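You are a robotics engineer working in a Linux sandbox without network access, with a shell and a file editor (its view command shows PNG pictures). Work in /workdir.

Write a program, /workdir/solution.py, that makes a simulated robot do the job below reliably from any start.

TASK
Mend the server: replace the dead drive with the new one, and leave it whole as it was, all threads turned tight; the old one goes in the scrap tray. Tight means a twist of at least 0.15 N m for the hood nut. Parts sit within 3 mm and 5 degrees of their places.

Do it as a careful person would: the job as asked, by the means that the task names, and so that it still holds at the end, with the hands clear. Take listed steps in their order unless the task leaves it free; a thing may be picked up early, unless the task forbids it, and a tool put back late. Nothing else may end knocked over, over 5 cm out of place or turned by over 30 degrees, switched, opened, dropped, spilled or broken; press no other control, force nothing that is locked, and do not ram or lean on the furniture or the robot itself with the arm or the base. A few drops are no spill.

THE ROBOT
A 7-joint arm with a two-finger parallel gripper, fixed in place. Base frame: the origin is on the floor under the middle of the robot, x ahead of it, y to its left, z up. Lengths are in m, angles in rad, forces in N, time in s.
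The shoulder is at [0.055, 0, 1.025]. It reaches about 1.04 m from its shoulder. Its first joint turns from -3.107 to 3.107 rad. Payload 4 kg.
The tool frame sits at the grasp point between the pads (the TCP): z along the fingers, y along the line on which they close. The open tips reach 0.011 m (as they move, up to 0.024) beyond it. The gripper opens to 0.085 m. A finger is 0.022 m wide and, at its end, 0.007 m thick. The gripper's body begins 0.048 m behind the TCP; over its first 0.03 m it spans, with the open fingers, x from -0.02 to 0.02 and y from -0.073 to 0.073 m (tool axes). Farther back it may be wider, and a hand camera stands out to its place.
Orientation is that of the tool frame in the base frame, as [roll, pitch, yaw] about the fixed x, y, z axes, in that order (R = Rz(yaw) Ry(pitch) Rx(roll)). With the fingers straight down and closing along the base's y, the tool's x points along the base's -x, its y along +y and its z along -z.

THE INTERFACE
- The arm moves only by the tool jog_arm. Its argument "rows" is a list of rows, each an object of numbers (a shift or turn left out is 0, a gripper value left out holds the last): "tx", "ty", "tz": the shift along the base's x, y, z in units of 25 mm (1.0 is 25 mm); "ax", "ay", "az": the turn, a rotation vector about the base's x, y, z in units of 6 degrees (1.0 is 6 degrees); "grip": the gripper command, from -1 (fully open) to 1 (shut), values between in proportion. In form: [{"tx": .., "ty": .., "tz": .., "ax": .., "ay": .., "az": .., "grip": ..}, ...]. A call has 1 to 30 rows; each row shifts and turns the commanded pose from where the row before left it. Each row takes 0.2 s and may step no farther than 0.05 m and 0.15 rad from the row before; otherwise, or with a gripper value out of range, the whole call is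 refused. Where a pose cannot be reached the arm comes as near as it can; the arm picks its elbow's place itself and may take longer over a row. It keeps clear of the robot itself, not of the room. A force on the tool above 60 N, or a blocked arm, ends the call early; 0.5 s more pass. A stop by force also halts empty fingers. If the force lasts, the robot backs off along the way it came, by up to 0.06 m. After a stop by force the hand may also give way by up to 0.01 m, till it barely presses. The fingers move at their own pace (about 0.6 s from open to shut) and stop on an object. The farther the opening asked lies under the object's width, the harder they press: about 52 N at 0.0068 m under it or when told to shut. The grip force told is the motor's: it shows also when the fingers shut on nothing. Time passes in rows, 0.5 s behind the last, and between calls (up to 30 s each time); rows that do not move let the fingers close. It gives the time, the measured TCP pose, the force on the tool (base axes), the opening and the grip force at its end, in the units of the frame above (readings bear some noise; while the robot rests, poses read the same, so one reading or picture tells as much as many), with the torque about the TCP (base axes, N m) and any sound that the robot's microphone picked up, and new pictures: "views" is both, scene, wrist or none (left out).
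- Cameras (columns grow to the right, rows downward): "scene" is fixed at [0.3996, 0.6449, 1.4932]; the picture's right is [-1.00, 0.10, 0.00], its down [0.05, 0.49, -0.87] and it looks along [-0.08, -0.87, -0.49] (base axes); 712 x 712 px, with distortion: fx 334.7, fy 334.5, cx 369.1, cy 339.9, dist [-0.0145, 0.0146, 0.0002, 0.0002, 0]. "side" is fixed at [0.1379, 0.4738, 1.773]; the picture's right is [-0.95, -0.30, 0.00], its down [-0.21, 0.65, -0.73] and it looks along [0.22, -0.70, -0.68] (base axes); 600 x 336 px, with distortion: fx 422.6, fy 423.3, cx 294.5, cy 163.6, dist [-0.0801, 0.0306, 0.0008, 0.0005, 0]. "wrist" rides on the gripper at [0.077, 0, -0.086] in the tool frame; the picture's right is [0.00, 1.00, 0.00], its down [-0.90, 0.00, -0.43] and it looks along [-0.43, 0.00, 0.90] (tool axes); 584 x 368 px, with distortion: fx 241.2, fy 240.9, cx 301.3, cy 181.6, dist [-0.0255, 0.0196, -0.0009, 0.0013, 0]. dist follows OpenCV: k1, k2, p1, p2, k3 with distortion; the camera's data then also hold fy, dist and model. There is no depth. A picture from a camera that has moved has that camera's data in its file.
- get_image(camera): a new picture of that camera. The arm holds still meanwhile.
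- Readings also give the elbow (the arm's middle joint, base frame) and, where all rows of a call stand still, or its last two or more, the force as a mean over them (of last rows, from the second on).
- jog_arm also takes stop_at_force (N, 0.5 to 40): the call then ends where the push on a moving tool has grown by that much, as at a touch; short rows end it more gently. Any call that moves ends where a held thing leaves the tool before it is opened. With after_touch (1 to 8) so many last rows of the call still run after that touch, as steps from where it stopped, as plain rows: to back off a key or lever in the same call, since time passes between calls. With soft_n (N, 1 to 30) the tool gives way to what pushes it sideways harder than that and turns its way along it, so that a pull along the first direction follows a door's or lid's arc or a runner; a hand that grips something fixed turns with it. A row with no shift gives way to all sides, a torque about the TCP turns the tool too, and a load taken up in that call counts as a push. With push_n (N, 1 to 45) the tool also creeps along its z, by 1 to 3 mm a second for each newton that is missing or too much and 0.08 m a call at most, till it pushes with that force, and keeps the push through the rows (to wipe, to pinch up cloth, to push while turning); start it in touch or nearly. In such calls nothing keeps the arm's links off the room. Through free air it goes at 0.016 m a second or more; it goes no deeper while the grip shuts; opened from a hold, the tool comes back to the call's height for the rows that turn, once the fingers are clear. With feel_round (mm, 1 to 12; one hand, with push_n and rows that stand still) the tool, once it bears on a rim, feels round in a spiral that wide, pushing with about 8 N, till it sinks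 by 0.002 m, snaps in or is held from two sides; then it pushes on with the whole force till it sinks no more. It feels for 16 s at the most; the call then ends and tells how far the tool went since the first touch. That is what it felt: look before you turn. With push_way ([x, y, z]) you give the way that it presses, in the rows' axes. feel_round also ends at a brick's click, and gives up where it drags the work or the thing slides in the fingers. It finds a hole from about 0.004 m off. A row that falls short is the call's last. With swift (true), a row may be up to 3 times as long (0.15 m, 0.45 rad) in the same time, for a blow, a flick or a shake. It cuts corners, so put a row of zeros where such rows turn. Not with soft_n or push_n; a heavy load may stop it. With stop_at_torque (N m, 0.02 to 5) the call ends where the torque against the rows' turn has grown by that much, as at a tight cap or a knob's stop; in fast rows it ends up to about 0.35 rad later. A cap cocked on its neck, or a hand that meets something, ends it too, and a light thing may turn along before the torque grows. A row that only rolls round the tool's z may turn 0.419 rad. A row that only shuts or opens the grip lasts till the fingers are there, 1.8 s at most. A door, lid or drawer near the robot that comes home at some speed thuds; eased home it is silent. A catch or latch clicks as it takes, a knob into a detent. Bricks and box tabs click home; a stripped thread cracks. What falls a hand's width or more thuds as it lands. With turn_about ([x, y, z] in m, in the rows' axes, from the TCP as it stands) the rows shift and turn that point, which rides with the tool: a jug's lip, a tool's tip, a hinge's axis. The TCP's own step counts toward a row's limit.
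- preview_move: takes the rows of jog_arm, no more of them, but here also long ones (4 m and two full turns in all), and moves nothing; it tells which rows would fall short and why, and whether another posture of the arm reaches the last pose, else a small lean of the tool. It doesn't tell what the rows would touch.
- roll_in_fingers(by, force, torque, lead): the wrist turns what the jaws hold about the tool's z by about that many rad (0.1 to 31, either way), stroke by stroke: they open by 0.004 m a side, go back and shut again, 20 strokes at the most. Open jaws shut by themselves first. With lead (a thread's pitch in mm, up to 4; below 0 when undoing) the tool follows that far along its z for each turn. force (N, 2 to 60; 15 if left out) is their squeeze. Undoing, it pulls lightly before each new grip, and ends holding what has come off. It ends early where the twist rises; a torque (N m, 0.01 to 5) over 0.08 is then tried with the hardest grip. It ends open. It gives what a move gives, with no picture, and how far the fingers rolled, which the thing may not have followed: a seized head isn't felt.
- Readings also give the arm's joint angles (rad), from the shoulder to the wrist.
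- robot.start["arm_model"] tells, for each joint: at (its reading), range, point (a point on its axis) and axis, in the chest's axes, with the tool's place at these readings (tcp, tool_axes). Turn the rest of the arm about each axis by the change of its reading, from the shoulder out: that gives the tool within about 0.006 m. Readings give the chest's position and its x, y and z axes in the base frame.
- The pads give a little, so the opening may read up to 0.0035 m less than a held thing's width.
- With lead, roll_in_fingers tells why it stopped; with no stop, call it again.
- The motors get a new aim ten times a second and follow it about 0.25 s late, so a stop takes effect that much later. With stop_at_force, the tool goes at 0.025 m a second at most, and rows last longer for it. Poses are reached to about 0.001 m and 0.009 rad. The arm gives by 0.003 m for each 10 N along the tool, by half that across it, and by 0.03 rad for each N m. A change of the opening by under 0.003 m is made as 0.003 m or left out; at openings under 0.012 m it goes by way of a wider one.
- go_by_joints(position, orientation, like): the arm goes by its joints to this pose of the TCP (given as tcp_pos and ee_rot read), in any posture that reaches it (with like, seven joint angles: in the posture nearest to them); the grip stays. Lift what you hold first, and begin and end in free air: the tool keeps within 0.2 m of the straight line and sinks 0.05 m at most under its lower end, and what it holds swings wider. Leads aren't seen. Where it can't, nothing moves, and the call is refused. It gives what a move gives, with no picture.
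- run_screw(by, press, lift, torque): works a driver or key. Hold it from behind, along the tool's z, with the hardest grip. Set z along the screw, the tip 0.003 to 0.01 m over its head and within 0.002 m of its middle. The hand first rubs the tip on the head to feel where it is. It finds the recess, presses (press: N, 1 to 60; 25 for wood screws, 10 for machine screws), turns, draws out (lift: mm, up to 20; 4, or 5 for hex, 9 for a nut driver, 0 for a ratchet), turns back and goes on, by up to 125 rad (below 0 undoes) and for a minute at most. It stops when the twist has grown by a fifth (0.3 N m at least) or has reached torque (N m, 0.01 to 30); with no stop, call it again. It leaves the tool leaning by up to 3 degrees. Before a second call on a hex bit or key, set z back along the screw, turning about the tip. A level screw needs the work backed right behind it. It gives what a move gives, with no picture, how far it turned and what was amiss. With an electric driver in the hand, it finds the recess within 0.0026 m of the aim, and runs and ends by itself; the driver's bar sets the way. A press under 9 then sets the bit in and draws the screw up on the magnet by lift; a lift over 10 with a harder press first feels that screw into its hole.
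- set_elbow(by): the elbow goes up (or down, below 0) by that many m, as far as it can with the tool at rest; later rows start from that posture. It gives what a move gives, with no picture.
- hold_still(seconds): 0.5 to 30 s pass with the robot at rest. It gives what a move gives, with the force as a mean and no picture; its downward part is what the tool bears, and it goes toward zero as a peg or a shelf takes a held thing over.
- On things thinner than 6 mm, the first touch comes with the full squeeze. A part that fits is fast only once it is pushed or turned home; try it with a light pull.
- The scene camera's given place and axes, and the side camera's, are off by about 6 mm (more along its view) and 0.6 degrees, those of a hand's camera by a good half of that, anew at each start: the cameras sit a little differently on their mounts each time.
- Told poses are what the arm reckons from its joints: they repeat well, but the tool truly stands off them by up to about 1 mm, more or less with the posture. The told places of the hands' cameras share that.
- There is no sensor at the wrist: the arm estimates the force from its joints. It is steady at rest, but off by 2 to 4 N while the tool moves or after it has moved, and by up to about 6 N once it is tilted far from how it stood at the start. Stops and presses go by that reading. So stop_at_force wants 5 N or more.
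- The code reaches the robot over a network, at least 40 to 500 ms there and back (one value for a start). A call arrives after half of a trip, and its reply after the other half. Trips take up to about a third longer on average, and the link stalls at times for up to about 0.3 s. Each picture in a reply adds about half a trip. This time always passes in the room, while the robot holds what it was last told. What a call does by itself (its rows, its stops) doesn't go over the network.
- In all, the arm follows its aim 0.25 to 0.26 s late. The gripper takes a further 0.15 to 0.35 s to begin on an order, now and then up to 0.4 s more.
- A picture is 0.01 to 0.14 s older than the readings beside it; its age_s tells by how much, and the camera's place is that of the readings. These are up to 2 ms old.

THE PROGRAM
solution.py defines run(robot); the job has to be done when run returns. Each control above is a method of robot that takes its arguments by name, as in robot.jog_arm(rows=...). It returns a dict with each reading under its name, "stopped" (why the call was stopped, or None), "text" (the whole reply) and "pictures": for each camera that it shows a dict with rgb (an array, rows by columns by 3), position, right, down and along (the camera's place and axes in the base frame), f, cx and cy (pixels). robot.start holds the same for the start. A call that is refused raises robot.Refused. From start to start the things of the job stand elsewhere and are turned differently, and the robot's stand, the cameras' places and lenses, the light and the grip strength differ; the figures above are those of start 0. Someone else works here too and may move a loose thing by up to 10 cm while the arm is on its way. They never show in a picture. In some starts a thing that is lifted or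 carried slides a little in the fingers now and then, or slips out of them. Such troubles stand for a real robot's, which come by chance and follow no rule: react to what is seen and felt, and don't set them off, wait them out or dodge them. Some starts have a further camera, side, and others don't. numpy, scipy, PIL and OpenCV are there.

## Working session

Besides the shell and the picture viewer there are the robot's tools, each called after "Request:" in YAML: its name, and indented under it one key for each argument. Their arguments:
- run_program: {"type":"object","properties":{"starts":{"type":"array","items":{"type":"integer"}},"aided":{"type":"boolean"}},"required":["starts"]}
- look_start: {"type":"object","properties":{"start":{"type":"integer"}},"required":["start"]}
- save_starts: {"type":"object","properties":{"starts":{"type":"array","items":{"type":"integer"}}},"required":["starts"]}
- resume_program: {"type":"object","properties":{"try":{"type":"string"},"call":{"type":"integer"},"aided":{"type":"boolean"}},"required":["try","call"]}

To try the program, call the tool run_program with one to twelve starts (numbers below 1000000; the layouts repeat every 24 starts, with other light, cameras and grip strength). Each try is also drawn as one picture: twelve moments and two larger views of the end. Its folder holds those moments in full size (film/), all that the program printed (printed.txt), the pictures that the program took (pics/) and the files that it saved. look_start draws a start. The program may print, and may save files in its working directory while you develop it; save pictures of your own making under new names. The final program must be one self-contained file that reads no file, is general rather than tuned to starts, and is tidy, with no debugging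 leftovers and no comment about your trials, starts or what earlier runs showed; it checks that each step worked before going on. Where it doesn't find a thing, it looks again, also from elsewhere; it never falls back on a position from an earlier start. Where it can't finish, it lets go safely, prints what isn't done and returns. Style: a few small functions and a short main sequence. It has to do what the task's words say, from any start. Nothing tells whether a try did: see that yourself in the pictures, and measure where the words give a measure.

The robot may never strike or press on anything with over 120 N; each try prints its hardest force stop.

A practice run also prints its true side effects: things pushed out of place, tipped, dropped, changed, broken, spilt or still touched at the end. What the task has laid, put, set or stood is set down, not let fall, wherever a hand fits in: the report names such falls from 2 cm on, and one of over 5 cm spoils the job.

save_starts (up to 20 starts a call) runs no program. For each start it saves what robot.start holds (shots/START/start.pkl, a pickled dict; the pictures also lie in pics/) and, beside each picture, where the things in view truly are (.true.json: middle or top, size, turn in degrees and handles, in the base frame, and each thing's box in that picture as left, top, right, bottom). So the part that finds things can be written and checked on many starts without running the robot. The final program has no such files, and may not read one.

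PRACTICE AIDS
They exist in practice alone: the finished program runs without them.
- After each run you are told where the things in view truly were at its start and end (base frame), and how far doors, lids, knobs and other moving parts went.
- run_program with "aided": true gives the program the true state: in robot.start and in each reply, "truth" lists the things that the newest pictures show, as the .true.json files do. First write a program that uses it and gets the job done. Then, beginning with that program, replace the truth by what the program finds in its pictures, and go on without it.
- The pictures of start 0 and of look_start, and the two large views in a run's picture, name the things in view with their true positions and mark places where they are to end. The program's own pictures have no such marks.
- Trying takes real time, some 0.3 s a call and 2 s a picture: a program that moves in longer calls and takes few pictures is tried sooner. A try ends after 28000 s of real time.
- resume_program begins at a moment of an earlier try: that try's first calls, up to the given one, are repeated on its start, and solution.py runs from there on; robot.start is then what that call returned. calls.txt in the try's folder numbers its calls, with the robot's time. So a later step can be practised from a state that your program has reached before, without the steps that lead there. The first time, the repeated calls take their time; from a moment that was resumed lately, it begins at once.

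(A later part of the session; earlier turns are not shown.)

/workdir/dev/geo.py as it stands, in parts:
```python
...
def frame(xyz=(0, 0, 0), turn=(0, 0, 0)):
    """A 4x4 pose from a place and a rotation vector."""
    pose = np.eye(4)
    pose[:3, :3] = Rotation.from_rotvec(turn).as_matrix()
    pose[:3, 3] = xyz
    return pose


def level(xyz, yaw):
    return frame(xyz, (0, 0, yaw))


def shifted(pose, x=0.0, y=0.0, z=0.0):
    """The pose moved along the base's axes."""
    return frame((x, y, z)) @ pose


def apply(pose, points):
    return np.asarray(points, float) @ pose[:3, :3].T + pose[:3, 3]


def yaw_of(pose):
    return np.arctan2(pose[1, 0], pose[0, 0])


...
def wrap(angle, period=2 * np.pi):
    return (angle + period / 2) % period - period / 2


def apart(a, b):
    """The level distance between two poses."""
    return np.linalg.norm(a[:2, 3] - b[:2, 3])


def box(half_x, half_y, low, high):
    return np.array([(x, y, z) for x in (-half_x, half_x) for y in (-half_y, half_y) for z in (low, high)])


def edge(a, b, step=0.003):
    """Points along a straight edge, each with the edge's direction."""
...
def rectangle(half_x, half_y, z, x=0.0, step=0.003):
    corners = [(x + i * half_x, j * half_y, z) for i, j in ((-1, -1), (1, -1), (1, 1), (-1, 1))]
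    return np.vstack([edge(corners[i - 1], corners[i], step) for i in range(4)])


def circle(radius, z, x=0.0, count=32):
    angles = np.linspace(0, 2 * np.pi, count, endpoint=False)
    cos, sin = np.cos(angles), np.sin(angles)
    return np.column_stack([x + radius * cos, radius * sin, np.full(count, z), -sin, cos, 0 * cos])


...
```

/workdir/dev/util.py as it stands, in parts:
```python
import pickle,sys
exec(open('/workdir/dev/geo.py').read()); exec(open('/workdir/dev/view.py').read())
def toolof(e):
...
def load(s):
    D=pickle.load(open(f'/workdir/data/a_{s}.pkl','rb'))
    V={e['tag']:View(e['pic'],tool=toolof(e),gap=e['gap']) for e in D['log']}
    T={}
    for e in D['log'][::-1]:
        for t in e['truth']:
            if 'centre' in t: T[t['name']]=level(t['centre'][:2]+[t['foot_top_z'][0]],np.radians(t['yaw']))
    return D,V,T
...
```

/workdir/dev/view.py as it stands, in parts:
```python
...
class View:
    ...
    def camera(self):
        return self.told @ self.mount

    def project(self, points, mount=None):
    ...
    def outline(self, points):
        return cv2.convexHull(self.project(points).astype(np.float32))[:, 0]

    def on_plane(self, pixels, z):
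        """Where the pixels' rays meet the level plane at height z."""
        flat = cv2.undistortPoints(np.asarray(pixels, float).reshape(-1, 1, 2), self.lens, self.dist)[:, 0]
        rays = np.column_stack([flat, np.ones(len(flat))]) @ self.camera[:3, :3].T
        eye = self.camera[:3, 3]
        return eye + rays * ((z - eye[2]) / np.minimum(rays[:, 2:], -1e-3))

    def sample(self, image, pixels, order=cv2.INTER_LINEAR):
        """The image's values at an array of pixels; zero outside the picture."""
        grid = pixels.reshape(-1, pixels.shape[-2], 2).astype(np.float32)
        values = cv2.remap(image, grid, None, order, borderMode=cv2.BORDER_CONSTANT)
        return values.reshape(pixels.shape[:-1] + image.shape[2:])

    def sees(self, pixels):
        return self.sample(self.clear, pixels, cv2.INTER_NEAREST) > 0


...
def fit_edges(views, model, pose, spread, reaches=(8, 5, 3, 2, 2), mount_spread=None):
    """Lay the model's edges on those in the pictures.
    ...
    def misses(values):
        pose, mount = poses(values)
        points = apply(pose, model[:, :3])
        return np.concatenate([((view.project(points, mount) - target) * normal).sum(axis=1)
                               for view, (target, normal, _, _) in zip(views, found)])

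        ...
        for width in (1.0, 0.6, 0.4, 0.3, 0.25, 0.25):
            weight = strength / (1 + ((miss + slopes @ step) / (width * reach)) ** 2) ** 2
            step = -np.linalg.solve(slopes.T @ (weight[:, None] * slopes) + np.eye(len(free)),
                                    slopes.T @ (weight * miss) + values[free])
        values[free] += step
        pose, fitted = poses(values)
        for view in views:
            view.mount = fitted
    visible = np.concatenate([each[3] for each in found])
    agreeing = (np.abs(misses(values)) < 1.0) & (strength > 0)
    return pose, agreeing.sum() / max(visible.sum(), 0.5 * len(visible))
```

View /workdir/pics/a.jpg

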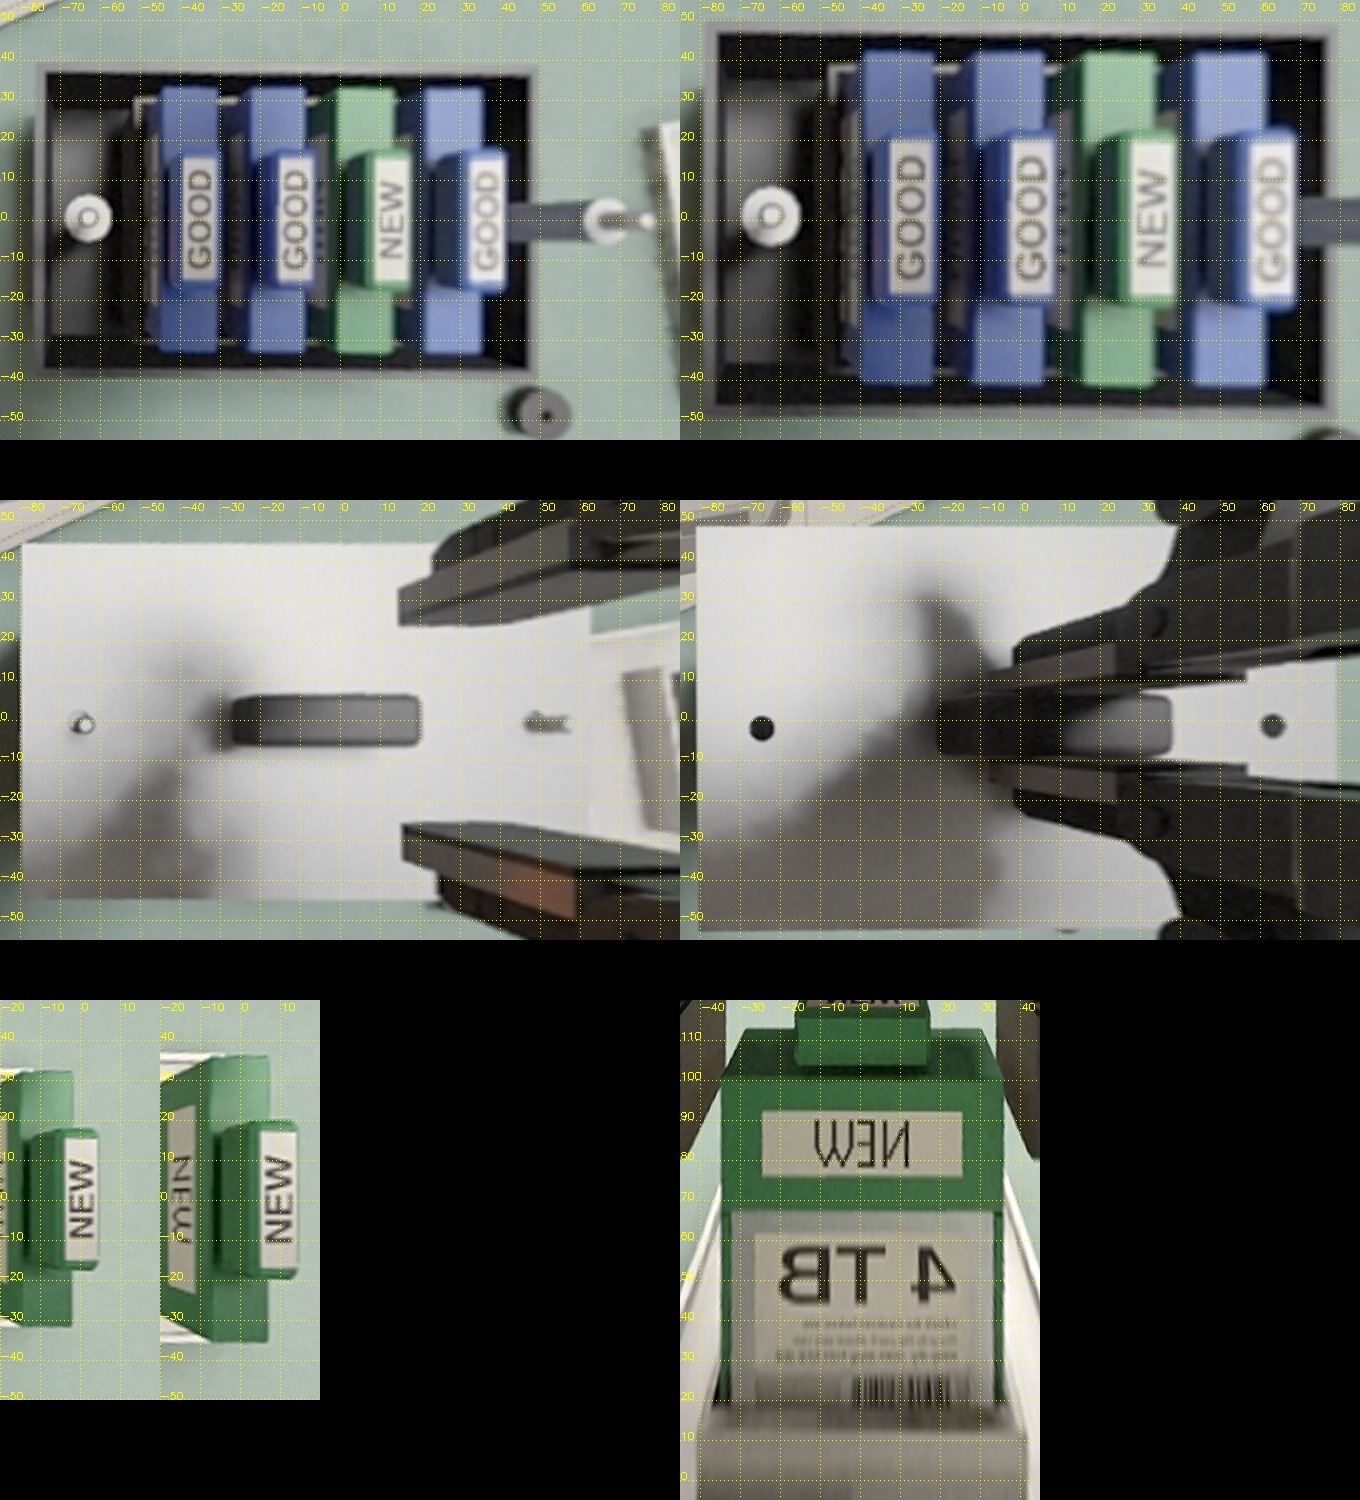

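View /workdir/pics/b.jpg

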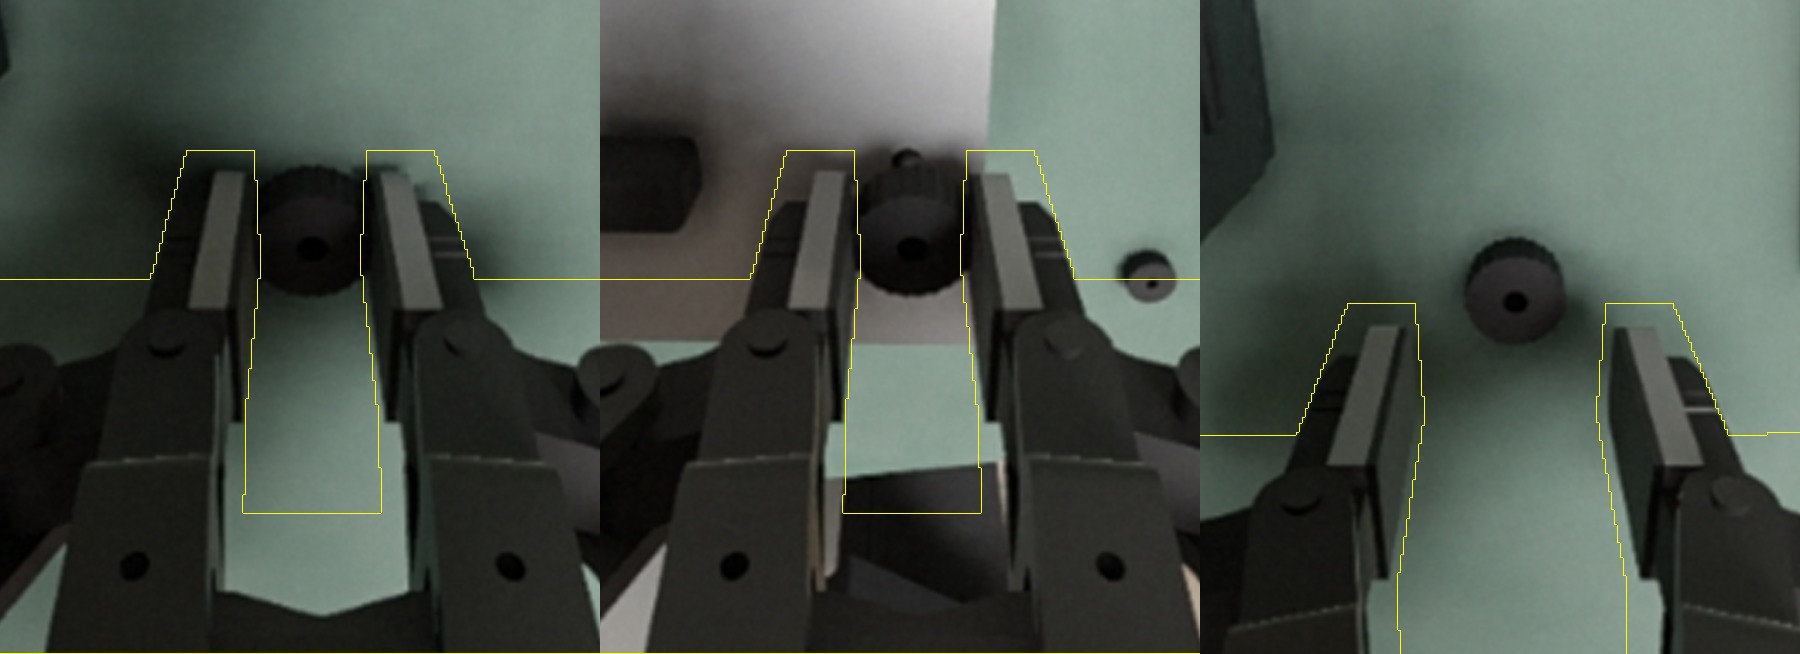

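```bash
cd /workdir && df -h . | tail -1 && python3 - <<'E'
s=open('dev/view.py').read()
old=s[s.index("    visible = np.concatenate([each[3]"):]
new='''    visible = np.concatenate([each[3] for each in found])
    agreeing = (np.abs(misses(values)) < 1.0) & (strength > 0)
    ways = np.tile(np.abs(model[:, 3:]).argmax(axis=1), len(views))
    shares = [agreeing[ways == way].sum() / max(visible[ways == way].sum(), 0.3 * (ways == way).sum())
              for way in set(ways)]
    return pose, min(shares)


def blobs(mask, least=12):
    """The pixels of each patch of a mask, largest first."""
    labels, _ = ndimage.label(mask)
    patches = [np.argwhere(labels[part] == i + 1)[:, ::-1] + (part[1].start, part[0].start)
               for i, part in enumerate(ndimage.find_objects(labels))]
    return sorted((patch for patch in patches if len(patch) >= least), key=len, reverse=True)


def closed(mask, size):
    return cv2.morphologyEx(mask.astype(np.uint8), cv2.MORPH_CLOSE, np.ones((size, size), np.uint8)) > 0


def dark_patches(view, z, width):
    """Patches darker than their surroundings, up to `width` wide at height z."""
    size = int(width * view.lens[0, 0] / (view.camera[2, 3] - z)) | 1
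    grey = view.smooth.mean(axis=2)
    around = cv2.morphologyEx(grey, cv2.MORPH_CLOSE, cv2.getStructuringElement(cv2.MORPH_ELLIPSE, (size, size)))
    return [patch for share in (0.55, 0.75) for patch in blobs((grey < share * around) & (view.clear > 0))]


def footprint(view, patch, z):
    """The pose, length and width of the rectangle round a patch that lies at height z."""
    middle, (a, b), degrees = cv2.minAreaRect(view.on_plane(patch, z)[:, :2].astype(np.float32))
    return level((*middle, z), np.radians(degrees + 90 * (b > a))), max(a, b), min(a, b)


def match_outline(view, patch, corners, rest):
    """Shift and turn a convex body, from its pose `rest` at the origin, till it covers a patch best."""
    seen = cv2.convexHull(patch.astype(np.float32))
    middle = apply(rest, corners).mean(axis=0)
    place = view.on_plane([seen.mean(axis=(0, 1))], middle[2])[0]

    def posed(values):
        return level((*(place[:2] + values[:2] / 10), 0), values[2]) @ shifted(rest, -middle[0], -middle[1])

    def mismatch(values):
        drawn = view.outline(apply(posed(values), corners))
        common = cv2.intersectConvexConvex(drawn, seen)[0]
        return -common / (cv2.contourArea(drawn) + cv2.contourArea(seen) - common)

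    starts = [np.array([0, 0, yaw]) for yaw in np.arange(6) * np.pi / 3]
    best = min((minimize(mismatch, start, method="Nelder-Mead",
                         options={"initial_simplex": np.vstack([start, start + np.diag([0.1, 0.1, 0.4])]),
                                  "xatol": 0.003, "fatol": 0.003}) for start in starts), key=lambda fit: fit.fun)
    return posed(best.x), -best.fun

'''
open('dev/view.py','w').write(s.replace(old,new))
E
cat > dev/parts.py <<'E'

# ---------------------------------------------------------------- the parts
# Each part's frame lies in the middle of its foot. The server's x runs along the row of bays.

CASE_HEIGHT, HOOD_HEIGHT, HANDLE_HEIGHT, STUD_TOP = 0.083, 0.049, 0.018, 0.142
HOOD_TOP = CASE_HEIGHT + HOOD_HEIGHT
STUDS = (-0.064, 0.064)
BAYS, BAY_FLOOR = (-0.036, -0.012, 0.012, 0.036), 0.012
NUT_WIDTH, NUT_HEIGHT, NUT_PITCH = 0.022, 0.013, 0.8
DRIVE_THICKNESS, DRIVE_WIDTH, DRIVE_BODY, DRIVE_HEIGHT = 0.015, 0.072, 0.1, 0.115
HOLDER_FLOOR, TRAY_FLOOR, TRAY_HEIGHT = 0.004, 0.004, 0.034

HOOD_SHAPE = box(0.08, 0.05, 0, HOOD_HEIGHT)
SERVER_SHAPE = box(0.08, 0.05, 0, HOOD_TOP + HANDLE_HEIGHT)
DRIVE_SHAPE = np.vstack([box(0.0075, 0.036, 0, DRIVE_BODY), box(0.006, 0.018, DRIVE_BODY, DRIVE_HEIGHT)])
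TRAY_SHAPE = box(0.085, 0.075, 0, TRAY_HEIGHT)
NUT_SHAPE = box(0.011, 0.011, 0, NUT_HEIGHT)

HOOD_EDGES = rectangle(0.08, 0.05, HOOD_HEIGHT)
SERVER_EDGES = rectangle(0.08, 0.05, HOOD_TOP)
TAB_EDGES = rectangle(0.0042, 0.0155, DRIVE_HEIGHT, step=0.0012)
DRIVE_EDGES = np.vstack([TAB_EDGES] + [edge((-0.0075, y, DRIVE_BODY), (0.0075, y, DRIVE_BODY), 0.0012)
                                       for y in (-0.036, 0.036)])
NUT_EDGES = circle(0.0108, NUT_HEIGHT)
TRAY_EDGES = rectangle(0.085, 0.075, TRAY_HEIGHT)


def is_orange(view):
    return (view.tint[..., 0] < -0.3) & (view.tint[..., 1] > 0.4)


def is_red(view):
    return (view.tint[..., 0] < -0.4) & (view.tint[..., 1] < 0.25) & (view.smooth[..., 0] > 50)


def is_blue(view):
    return (view.tint[..., 1] < -0.3) & (view.smooth[..., 2] > 50)


def is_green(view, bench_tint):
    tint = view.tint - bench_tint
    return (tint[..., 0] > 0.03) & (tint[..., 1] > 0.12)


def spot_hoods(view, z, z_spread=0.0):
    """Poses of the hood, its foot near height z, found by its dark handle and proved by its outline."""
    found = []
    for patch in dark_patches(view, z + HOOD_HEIGHT, 0.04):
        handle, length, width = footprint(view, patch, z + HOOD_HEIGHT + 0.7 * HANDLE_HEIGHT)
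        if 0.03 < length < 0.065 and 0.008 < width < 0.032:
            guess = level((*handle[:2, 3], z), yaw_of(handle))
            pose, share = fit_edges([view], HOOD_EDGES, guess, (0.01, 0.01, z_spread, 0, 0, 0.2))
            if share > 0.6 and apart(pose, guess) < 0.012:
                found.append((share, pose))
    return [pose for _, pose in sorted(found, key=lambda each: -each[0])]

E
cat >> dev/util.py <<'E'
exec(open('/workdir/dev/parts.py').read())
E
cat > dev/t3.py <<'E'
exec(open('/workdir/dev/util.py').read())
import time
err=lambda P,Q,per=np.pi:(np.round((P[:3,3]-Q[:3,3])*1000,1).tolist(),round(float(np.degrees(wrap(yaw_of(P)-yaw_of(Q),per))),1))
for s in (1,4,6,8,11,13,14,17,19,21):
    D,V,T=load(s)
    v=V['over_tray'] 
    t0=time.time()
    out=[s]
    for z in (0.823+0.025,0.823-0.02):
        hs=spot_hoods(v,z,0.03)
        out+=[len(hs),err(hs[0],T['server hood']) if hs else None]
    out.append(round(time.time()-t0,2))
    vs=[V[f'c{i}'] for i in range(6)]+[V['nut'],V['d0']]
    P,q=fit_edges(vs[:7],HOOD_EDGES,T['server hood'],[0.01,0.01,0,0,0,0.05],reaches=(16,12,8,5,3,2,2,2),mount_spread=[0.004]*3+[0.008]*3)
    for x in V.values(): x.mount=vs[0].mount
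    print(*out,'cal',round(q,2),err(P,T['server hood']))
    v=V['over_server' if s!=14 else 'd0']
    ring=apply(T['server case'],circle(0.25,0,count=200)[:,:3]); px=v.project(ring); bt=np.median(v.sample(v.tint,px)[v.sees(px)],0)
    t0=time.time()
    g=blobs(closed(is_green(v,bt),5),30)
    sh=DRIVE_SHAPE.copy(); sh[:,2]=np.maximum(sh[:,2],0.02)
    Pd,qd=match_outline(v,g[0],sh,frame((0,0,0.744)))
    o=blobs(is_orange(v),200)
    Pt,qt=match_outline(v,o[0],TRAY_SHAPE,frame((0,0,0.74))) if o else (P,0)
    P0,q0=fit_edges([V['d0']],DRIVE_EDGES,Pd,[0.005,0.005,0,0,0,0.2],reaches=(5,3,2,2))
    P1,q1=fit_edges([V['d1']],DRIVE_EDGES,P0,[0.005,0.005,0,0,0,0.1],reaches=(5,3,2,2))
    print('    tint',np.round(bt,2),[len(x) for x in g],'drive',round(qd,2),err(Pd,T['new drive']),round(q0,2),err(P0,T['new drive']),round(q1,2),err(P1,T['new drive']),'tray',round(qt,2),err(Pt,T['scrap tray']) if 'scrap tray' in T else '',round(time.time()-t0,2))
E
python3 dev/t3.py
```

```text
/dev/vda        252G  1.8G   80G   3% /
1 0 None 2 ([2.0, 5.2, 1.2], -0.5) 0.21 cal 0.85 ([-0.0, -0.1, 0.0], -0.8)
    tint [0.11 0.1 ] [383] drive 0.47 ([3.2, 8.7, 0.0], 1.0) 0.37 ([6.1, 6.3, 0.0], 0.6) 0.42 ([6.7, 5.2, 0.0], -0.6) tray 0.94 ([-2.6, -0.8, 0.0], -0.4) 0.09
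4 0 None 2 ([1.8, 5.5, -5.6], -0.2) 0.25 cal 0.88 ([-0.5, -0.6, 0.0], 0.1)
    tint [0.08 0.08] [347] drive 0.45 ([4.9, -3.1, 0.0], 6.1) 0.34 ([4.5, -1.6, 0.0], 21.3) 0.44 ([4.6, -2.2, 0.0], 20.9) tray 0.94 ([-2.6, 3.0, 0.0], 0.1) 0.09
6 0 None 2 ([2.2, -1.3, 0.8], 0.2) 0.24 cal 0.88 ([0.2, -0.1, 0.0], 0.4)
    tint [-0.02  0.11] [413] drive 0.48 ([0.7, -4.2, -0.0], -16.8) 0.97 ([0.7, -0.2, -0.0], -0.5) 0.92 ([0.6, -0.5, -0.0], 0.4) tray 0.96 ([-2.8, 1.0, 0.0], -0.0) 0.09
8 2 ([8.9, 3.3, 4.6], 0.3) 3 ([8.8, 3.3, 4.4], 0.2) 0.29 cal 0.86 ([-0.0, 0.2, 0.0], 0.1)
    tint [-0.04  0.11] [383] drive 0.49 ([5.1, 2.8, 0.0], -1.6) 0.71 ([5.6, 0.3, 0.0], -0.1) 0.37 ([8.4, -0.6, 0.0], -0.3) tray 0.95 ([-1.2, 2.3, 0.0], -0.4) 0.09
11 1 ([59.6, -282.9, 21.4], 58.2) 0 None 0.25 cal 0.84 ([0.0, 0.5, 0.0], -0.1)
    tint [0.1 0.1] [235] drive 0.4 ([8.1, 5.1, 0.0], -0.7) 0.42 ([9.4, 2.3, 0.0], 0.2) 0.58 ([9.4, 2.7, 0.0], -0.4) tray 0.94 ([-2.0, 3.2, 0.0], -0.5) 0.08
13 0 None 1 ([4.1, -4.0, 5.0], 0.6) 0.2 cal 0.89 ([0.3, -0.4, 0.0], 0.5)
    tint [-0.02  0.11] [469] drive 0.47 ([3.7, 1.5, 0.0], 2.9) 1.0 ([-0.1, 0.1, 0.0], -0.1) 0.92 ([0.2, -0.1, 0.0], -0.3) tray 0.95 ([-2.6, 2.0, 0.0], -0.2) 0.07
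14 0 None 3 ([3.2, 2.8, -10.5], 0.5) 0.14 cal 0.86 ([-1.4, -0.1, 0.0], 0.3)
    tint [0.14 0.04] [1739] drive 0.62 ([-1.4, -1.0, 0.0], 7.2) 0.89 ([-1.8, 0.1, 0.0], 1.0) 0.92 ([-2.1, -0.2, 0.0], 0.8) tray 0.7 ([30.9, -19.7, 0.0], 63.3) 0.08
17 0 None 2 ([-2.7, 3.9, -3.4], 1.2) 0.19 cal 0.87 ([-0.1, 0.6, 0.0], 0.3)
    tint [0.11 0.08] [303] drive 0.45 ([-4.8, 3.4, 0.0], 24.4) 0.46 ([-1.1, 0.8, 0.0], 25.7) 0.42 ([-0.9, 1.3, 0.0], 27.4) tray 0.93 ([-2.7, 3.2, -0.0], -0.3) 0.07
19 1 ([-49.5, -233.9, 34.3], 64.5) 2 ([0.2, -0.1, 3.0], -0.1) 0.21 cal 0.84 ([-0.6, 0.4, 0.0], -0.0)
    tint [0.1 0.1] [354] drive 0.47 ([5.3, -0.0, 0.0], 1.5) 0.66 ([5.0, 1.2, 0.0], -0.0) 0.24 ([3.9, 0.8, 0.0], 1.5) tray 0.95 ([-2.2, 3.7, 0.0], -0.2) 0.07
21 0 None 2 ([-1.7, 7.3, 2.4], -0.5) 0.19 cal 0.9 ([-0.2, 0.6, 0.0], -0.1)
    tint [0.1 0.1] [544] drive 0.51 ([0.3, -2.0, 0.0], -12.7) 0.89 ([0.4, -0.1, 0.0], -0.2) 0.96 ([0.2, -0.4, 0.0], -0.0) tray 0.96 ([-2.6, 0.1, 0.0], 0.0) 0.07
```

```bash
cd /workdir && ls -la . dev data shots | head -100 && cat dev/geo.py
```

```text
.:
total 48
drwxr-xr-x  8 agent agent 4096 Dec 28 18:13 .
drwxr-xr-x 22 root  root  4096 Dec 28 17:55 ..
drwxr-xr-x  3 agent agent 4096 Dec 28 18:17 data
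drwxr-xr-x  2 agent agent 4096 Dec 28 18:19 dev
-rw-r--r--  1 agent agent  525 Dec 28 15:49 dump.py
-rw-r--r--  1 agent agent  577 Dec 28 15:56 mont.py
drwxr-xr-x  2 agent agent 4096 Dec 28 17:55 pics
drwxr-xr-x 19 agent agent 4096 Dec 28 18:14 runs
drwxr-xr-x 26 agent agent 4096 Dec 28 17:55 shots
-rw-r--r--  1 agent agent 4535 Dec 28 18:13 solution.py
drwxr-xr-x  3 agent agent 4096 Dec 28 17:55 start0

data:
total 115536
drwxr-xr-x 3 agent agent     4096 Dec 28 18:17 .
drwxr-xr-x 8 agent agent     4096 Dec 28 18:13 ..
-rw-r--r-- 1 agent agent 11826674 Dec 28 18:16 a_1.pkl
-rw-r--r-- 1 agent agent 11826643 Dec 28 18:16 a_11.pkl
-rw-r--r-- 1 agent agent 11826522 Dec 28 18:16 a_13.pkl
-rw-r--r-- 1 agent agent 11826817 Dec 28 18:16 a_14.pkl
-rw-r--r-- 1 agent agent 11826512 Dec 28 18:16 a_17.pkl
-rw-r--r-- 1 agent agent 11826505 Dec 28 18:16 a_19.pkl
-rw-r--r-- 1 agent agent 11826517 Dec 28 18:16 a_21.pkl
-rw-r--r-- 1 agent agent 11826512 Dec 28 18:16 a_4.pkl
-rw-r--r-- 1 agent agent 11826516 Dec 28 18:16 a_6.pkl
-rw-r--r-- 1 agent agent 11826515 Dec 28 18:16 a_8.pkl
-rw-r--r-- 1 agent agent      256 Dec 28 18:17 m0.npy
drwxr-xr-x 2 agent agent     4096 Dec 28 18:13 r009

dev:
total 84
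drwxr-xr-x 2 agent agent 4096 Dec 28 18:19 .
drwxr-xr-x 8 agent agent 4096 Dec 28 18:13 ..
-rw-r--r-- 1 agent agent 1093 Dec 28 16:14 e1.py
-rw-r--r-- 1 agent agent  642 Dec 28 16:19 e2.py
-rw-r--r-- 1 agent agent 2020 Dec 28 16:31 e3.py
-rw-r--r-- 1 agent agent  750 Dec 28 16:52 e4.py
-rw-r--r-- 1 agent agent 1816 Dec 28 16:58 e5.py
-rw-r--r-- 1 agent agent 1414 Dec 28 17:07 e6.py
-rw-r--r-- 1 agent agent 1550 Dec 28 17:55 e7.py
-rw-r--r-- 1 agent agent 2001 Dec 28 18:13 e8.py
-rw-r--r-- 1 agent agent 2290 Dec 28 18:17 geo.py
-rw-r--r-- 1 agent agent 2534 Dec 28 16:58 lib0.py
-rw-r--r-- 1 agent agent  794 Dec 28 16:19 m.py
-rw-r--r-- 1 agent agent 2420 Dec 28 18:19 parts.py
-rw-r--r-- 1 agent agent 1029 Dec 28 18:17 t1.py
-rw-r--r-- 1 agent agent 1486 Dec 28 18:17 t2.py
-rw-r--r-- 1 agent agent 1665 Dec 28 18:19 t3.py
-rw-r--r-- 1 agent agent 2688 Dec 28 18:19 util.py
-rw-r--r-- 1 agent agent 9037 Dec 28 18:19 view.py

shots:
total 104
drwxr-xr-x 26 agent agent 4096 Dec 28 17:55 .
drwxr-xr-x  8 agent agent 4096 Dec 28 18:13 ..
drwxr-xr-x  3 agent agent 4096 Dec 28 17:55 0
drwxr-xr-x  3 agent agent 4096 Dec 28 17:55 1
drwxr-xr-x  3 agent agent 4096 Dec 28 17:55 10
drwxr-xr-x  3 agent agent 4096 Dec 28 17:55 11
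drwxr-xr-x  3 agent agent 4096 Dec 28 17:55 12
drwxr-xr-x  3 agent agent 4096 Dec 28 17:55 13
drwxr-xr-x  3 agent agent 4096 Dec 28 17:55 14
drwxr-xr-x  3 agent agent 4096 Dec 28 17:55 15
drwxr-xr-x  3 agent agent 4096 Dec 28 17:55 16
drwxr-xr-x  3 agent agent 4096 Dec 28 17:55 17
drwxr-xr-x  3 agent agent 4096 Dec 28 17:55 18
drwxr-xr-x  3 agent agent 4096 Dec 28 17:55 19
drwxr-xr-x  3 agent agent 4096 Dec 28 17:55 2
drwxr-xr-x  3 agent agent 4096 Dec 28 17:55 20
drwxr-xr-x  3 agent agent 4096 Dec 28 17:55 21
drwxr-xr-x  3 agent agent 4096 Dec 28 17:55 22
drwxr-xr-x  3 agent agent 4096 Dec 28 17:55 23
drwxr-xr-x  3 agent agent 4096 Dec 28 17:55 3
drwxr-xr-x  3 agent agent 4096 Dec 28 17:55 4
drwxr-xr-x  3 agent agent 4096 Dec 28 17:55 5
drwxr-xr-x  3 agent agent 4096 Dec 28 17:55 6
drwxr-xr-x  3 agent agent 4096 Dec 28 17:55 7
drwxr-xr-x  3 agent agent 4096 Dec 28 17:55 8
drwxr-xr-x  3 agent agent 4096 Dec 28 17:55 9
import cv2
import numpy as np
from scipy import ndimage
from scipy.optimize import minimize
from scipy.spatial.transform import Rotation

# ---------------------------------------------------------------- geometry


def frame(xyz=(0, 0, 0), turn=(0, 0, 0)):
    """A 4x4 pose from a place and a rotation vector."""
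    pose = np.eye(4)
    pose[:3, :3] = Rotation.from_rotvec(turn).as_matrix()
    pose[:3, 3] = xyz
    return pose


def level(xyz, yaw):
    return frame(xyz, (0, 0, yaw))


def shifted(pose, x=0.0, y=0.0, z=0.0):
    """The pose moved along the base's axes."""
    return frame((x, y, z)) @ pose


def apply(pose, points):
    return np.asarray(points, float) @ pose[:3, :3].T + pose[:3, 3]


def yaw_of(pose):
    return np.arctan2(pose[1, 0], pose[0, 0])


def turn_of(matrix):
    return Rotation.from_matrix(matrix[:3, :3]).as_rotvec()


def tilt_of(pose):
    return np.arccos(np.clip(pose[2, 2], -1, 1))


def wrap(angle, period=2 * np.pi):
    return (angle + period / 2) % period - period / 2


def apart(a, b):
    """The level distance between two poses."""
    return np.linalg.norm(a[:2, 3] - b[:2, 3])


def box(half_x, half_y, low, high):
    return np.array([(x, y, z) for x in (-half_x, half_x) for y in (-half_y, half_y) for z in (low, high)])


def edge(a, b, step=0.003):
    """Points along a straight edge, each with the edge's direction."""
    a, b = np.array(a, float), np.array(b, float)
    length = np.linalg.norm(b - a)
    count = max(3, int(length / step))
    shares = np.linspace(0.1, 0.9, count)[:, None]
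    return np.hstack([a + shares * (b - a), np.tile((b - a) / length, (count, 1))])


def rectangle(half_x, half_y, z, x=0.0, step=0.003):
    corners = [(x + i * half_x, j * half_y, z) for i, j in ((-1, -1), (1, -1), (1, 1), (-1, 1))]
    return np.vstack([edge(corners[i - 1], corners[i], step) for i in range(4)])


def circle(radius, z, x=0.0, count=32):
    angles = np.linspace(0, 2 * np.pi, count, endpoint=False)
    cos, sin = np.cos(angles), np.sin(angles)
    return np.column_stack([x + radius * cos, radius * sin, np.full(count, z), -sin, cos, 0 * cos])


def tip_reach(gap):
    """How far the finger tips stand beyond the TCP at this opening."""
    return 0.024 - 0.057 * (1 - np.sqrt(1 - (gap / 0.114 - 0.1) ** 2))
```

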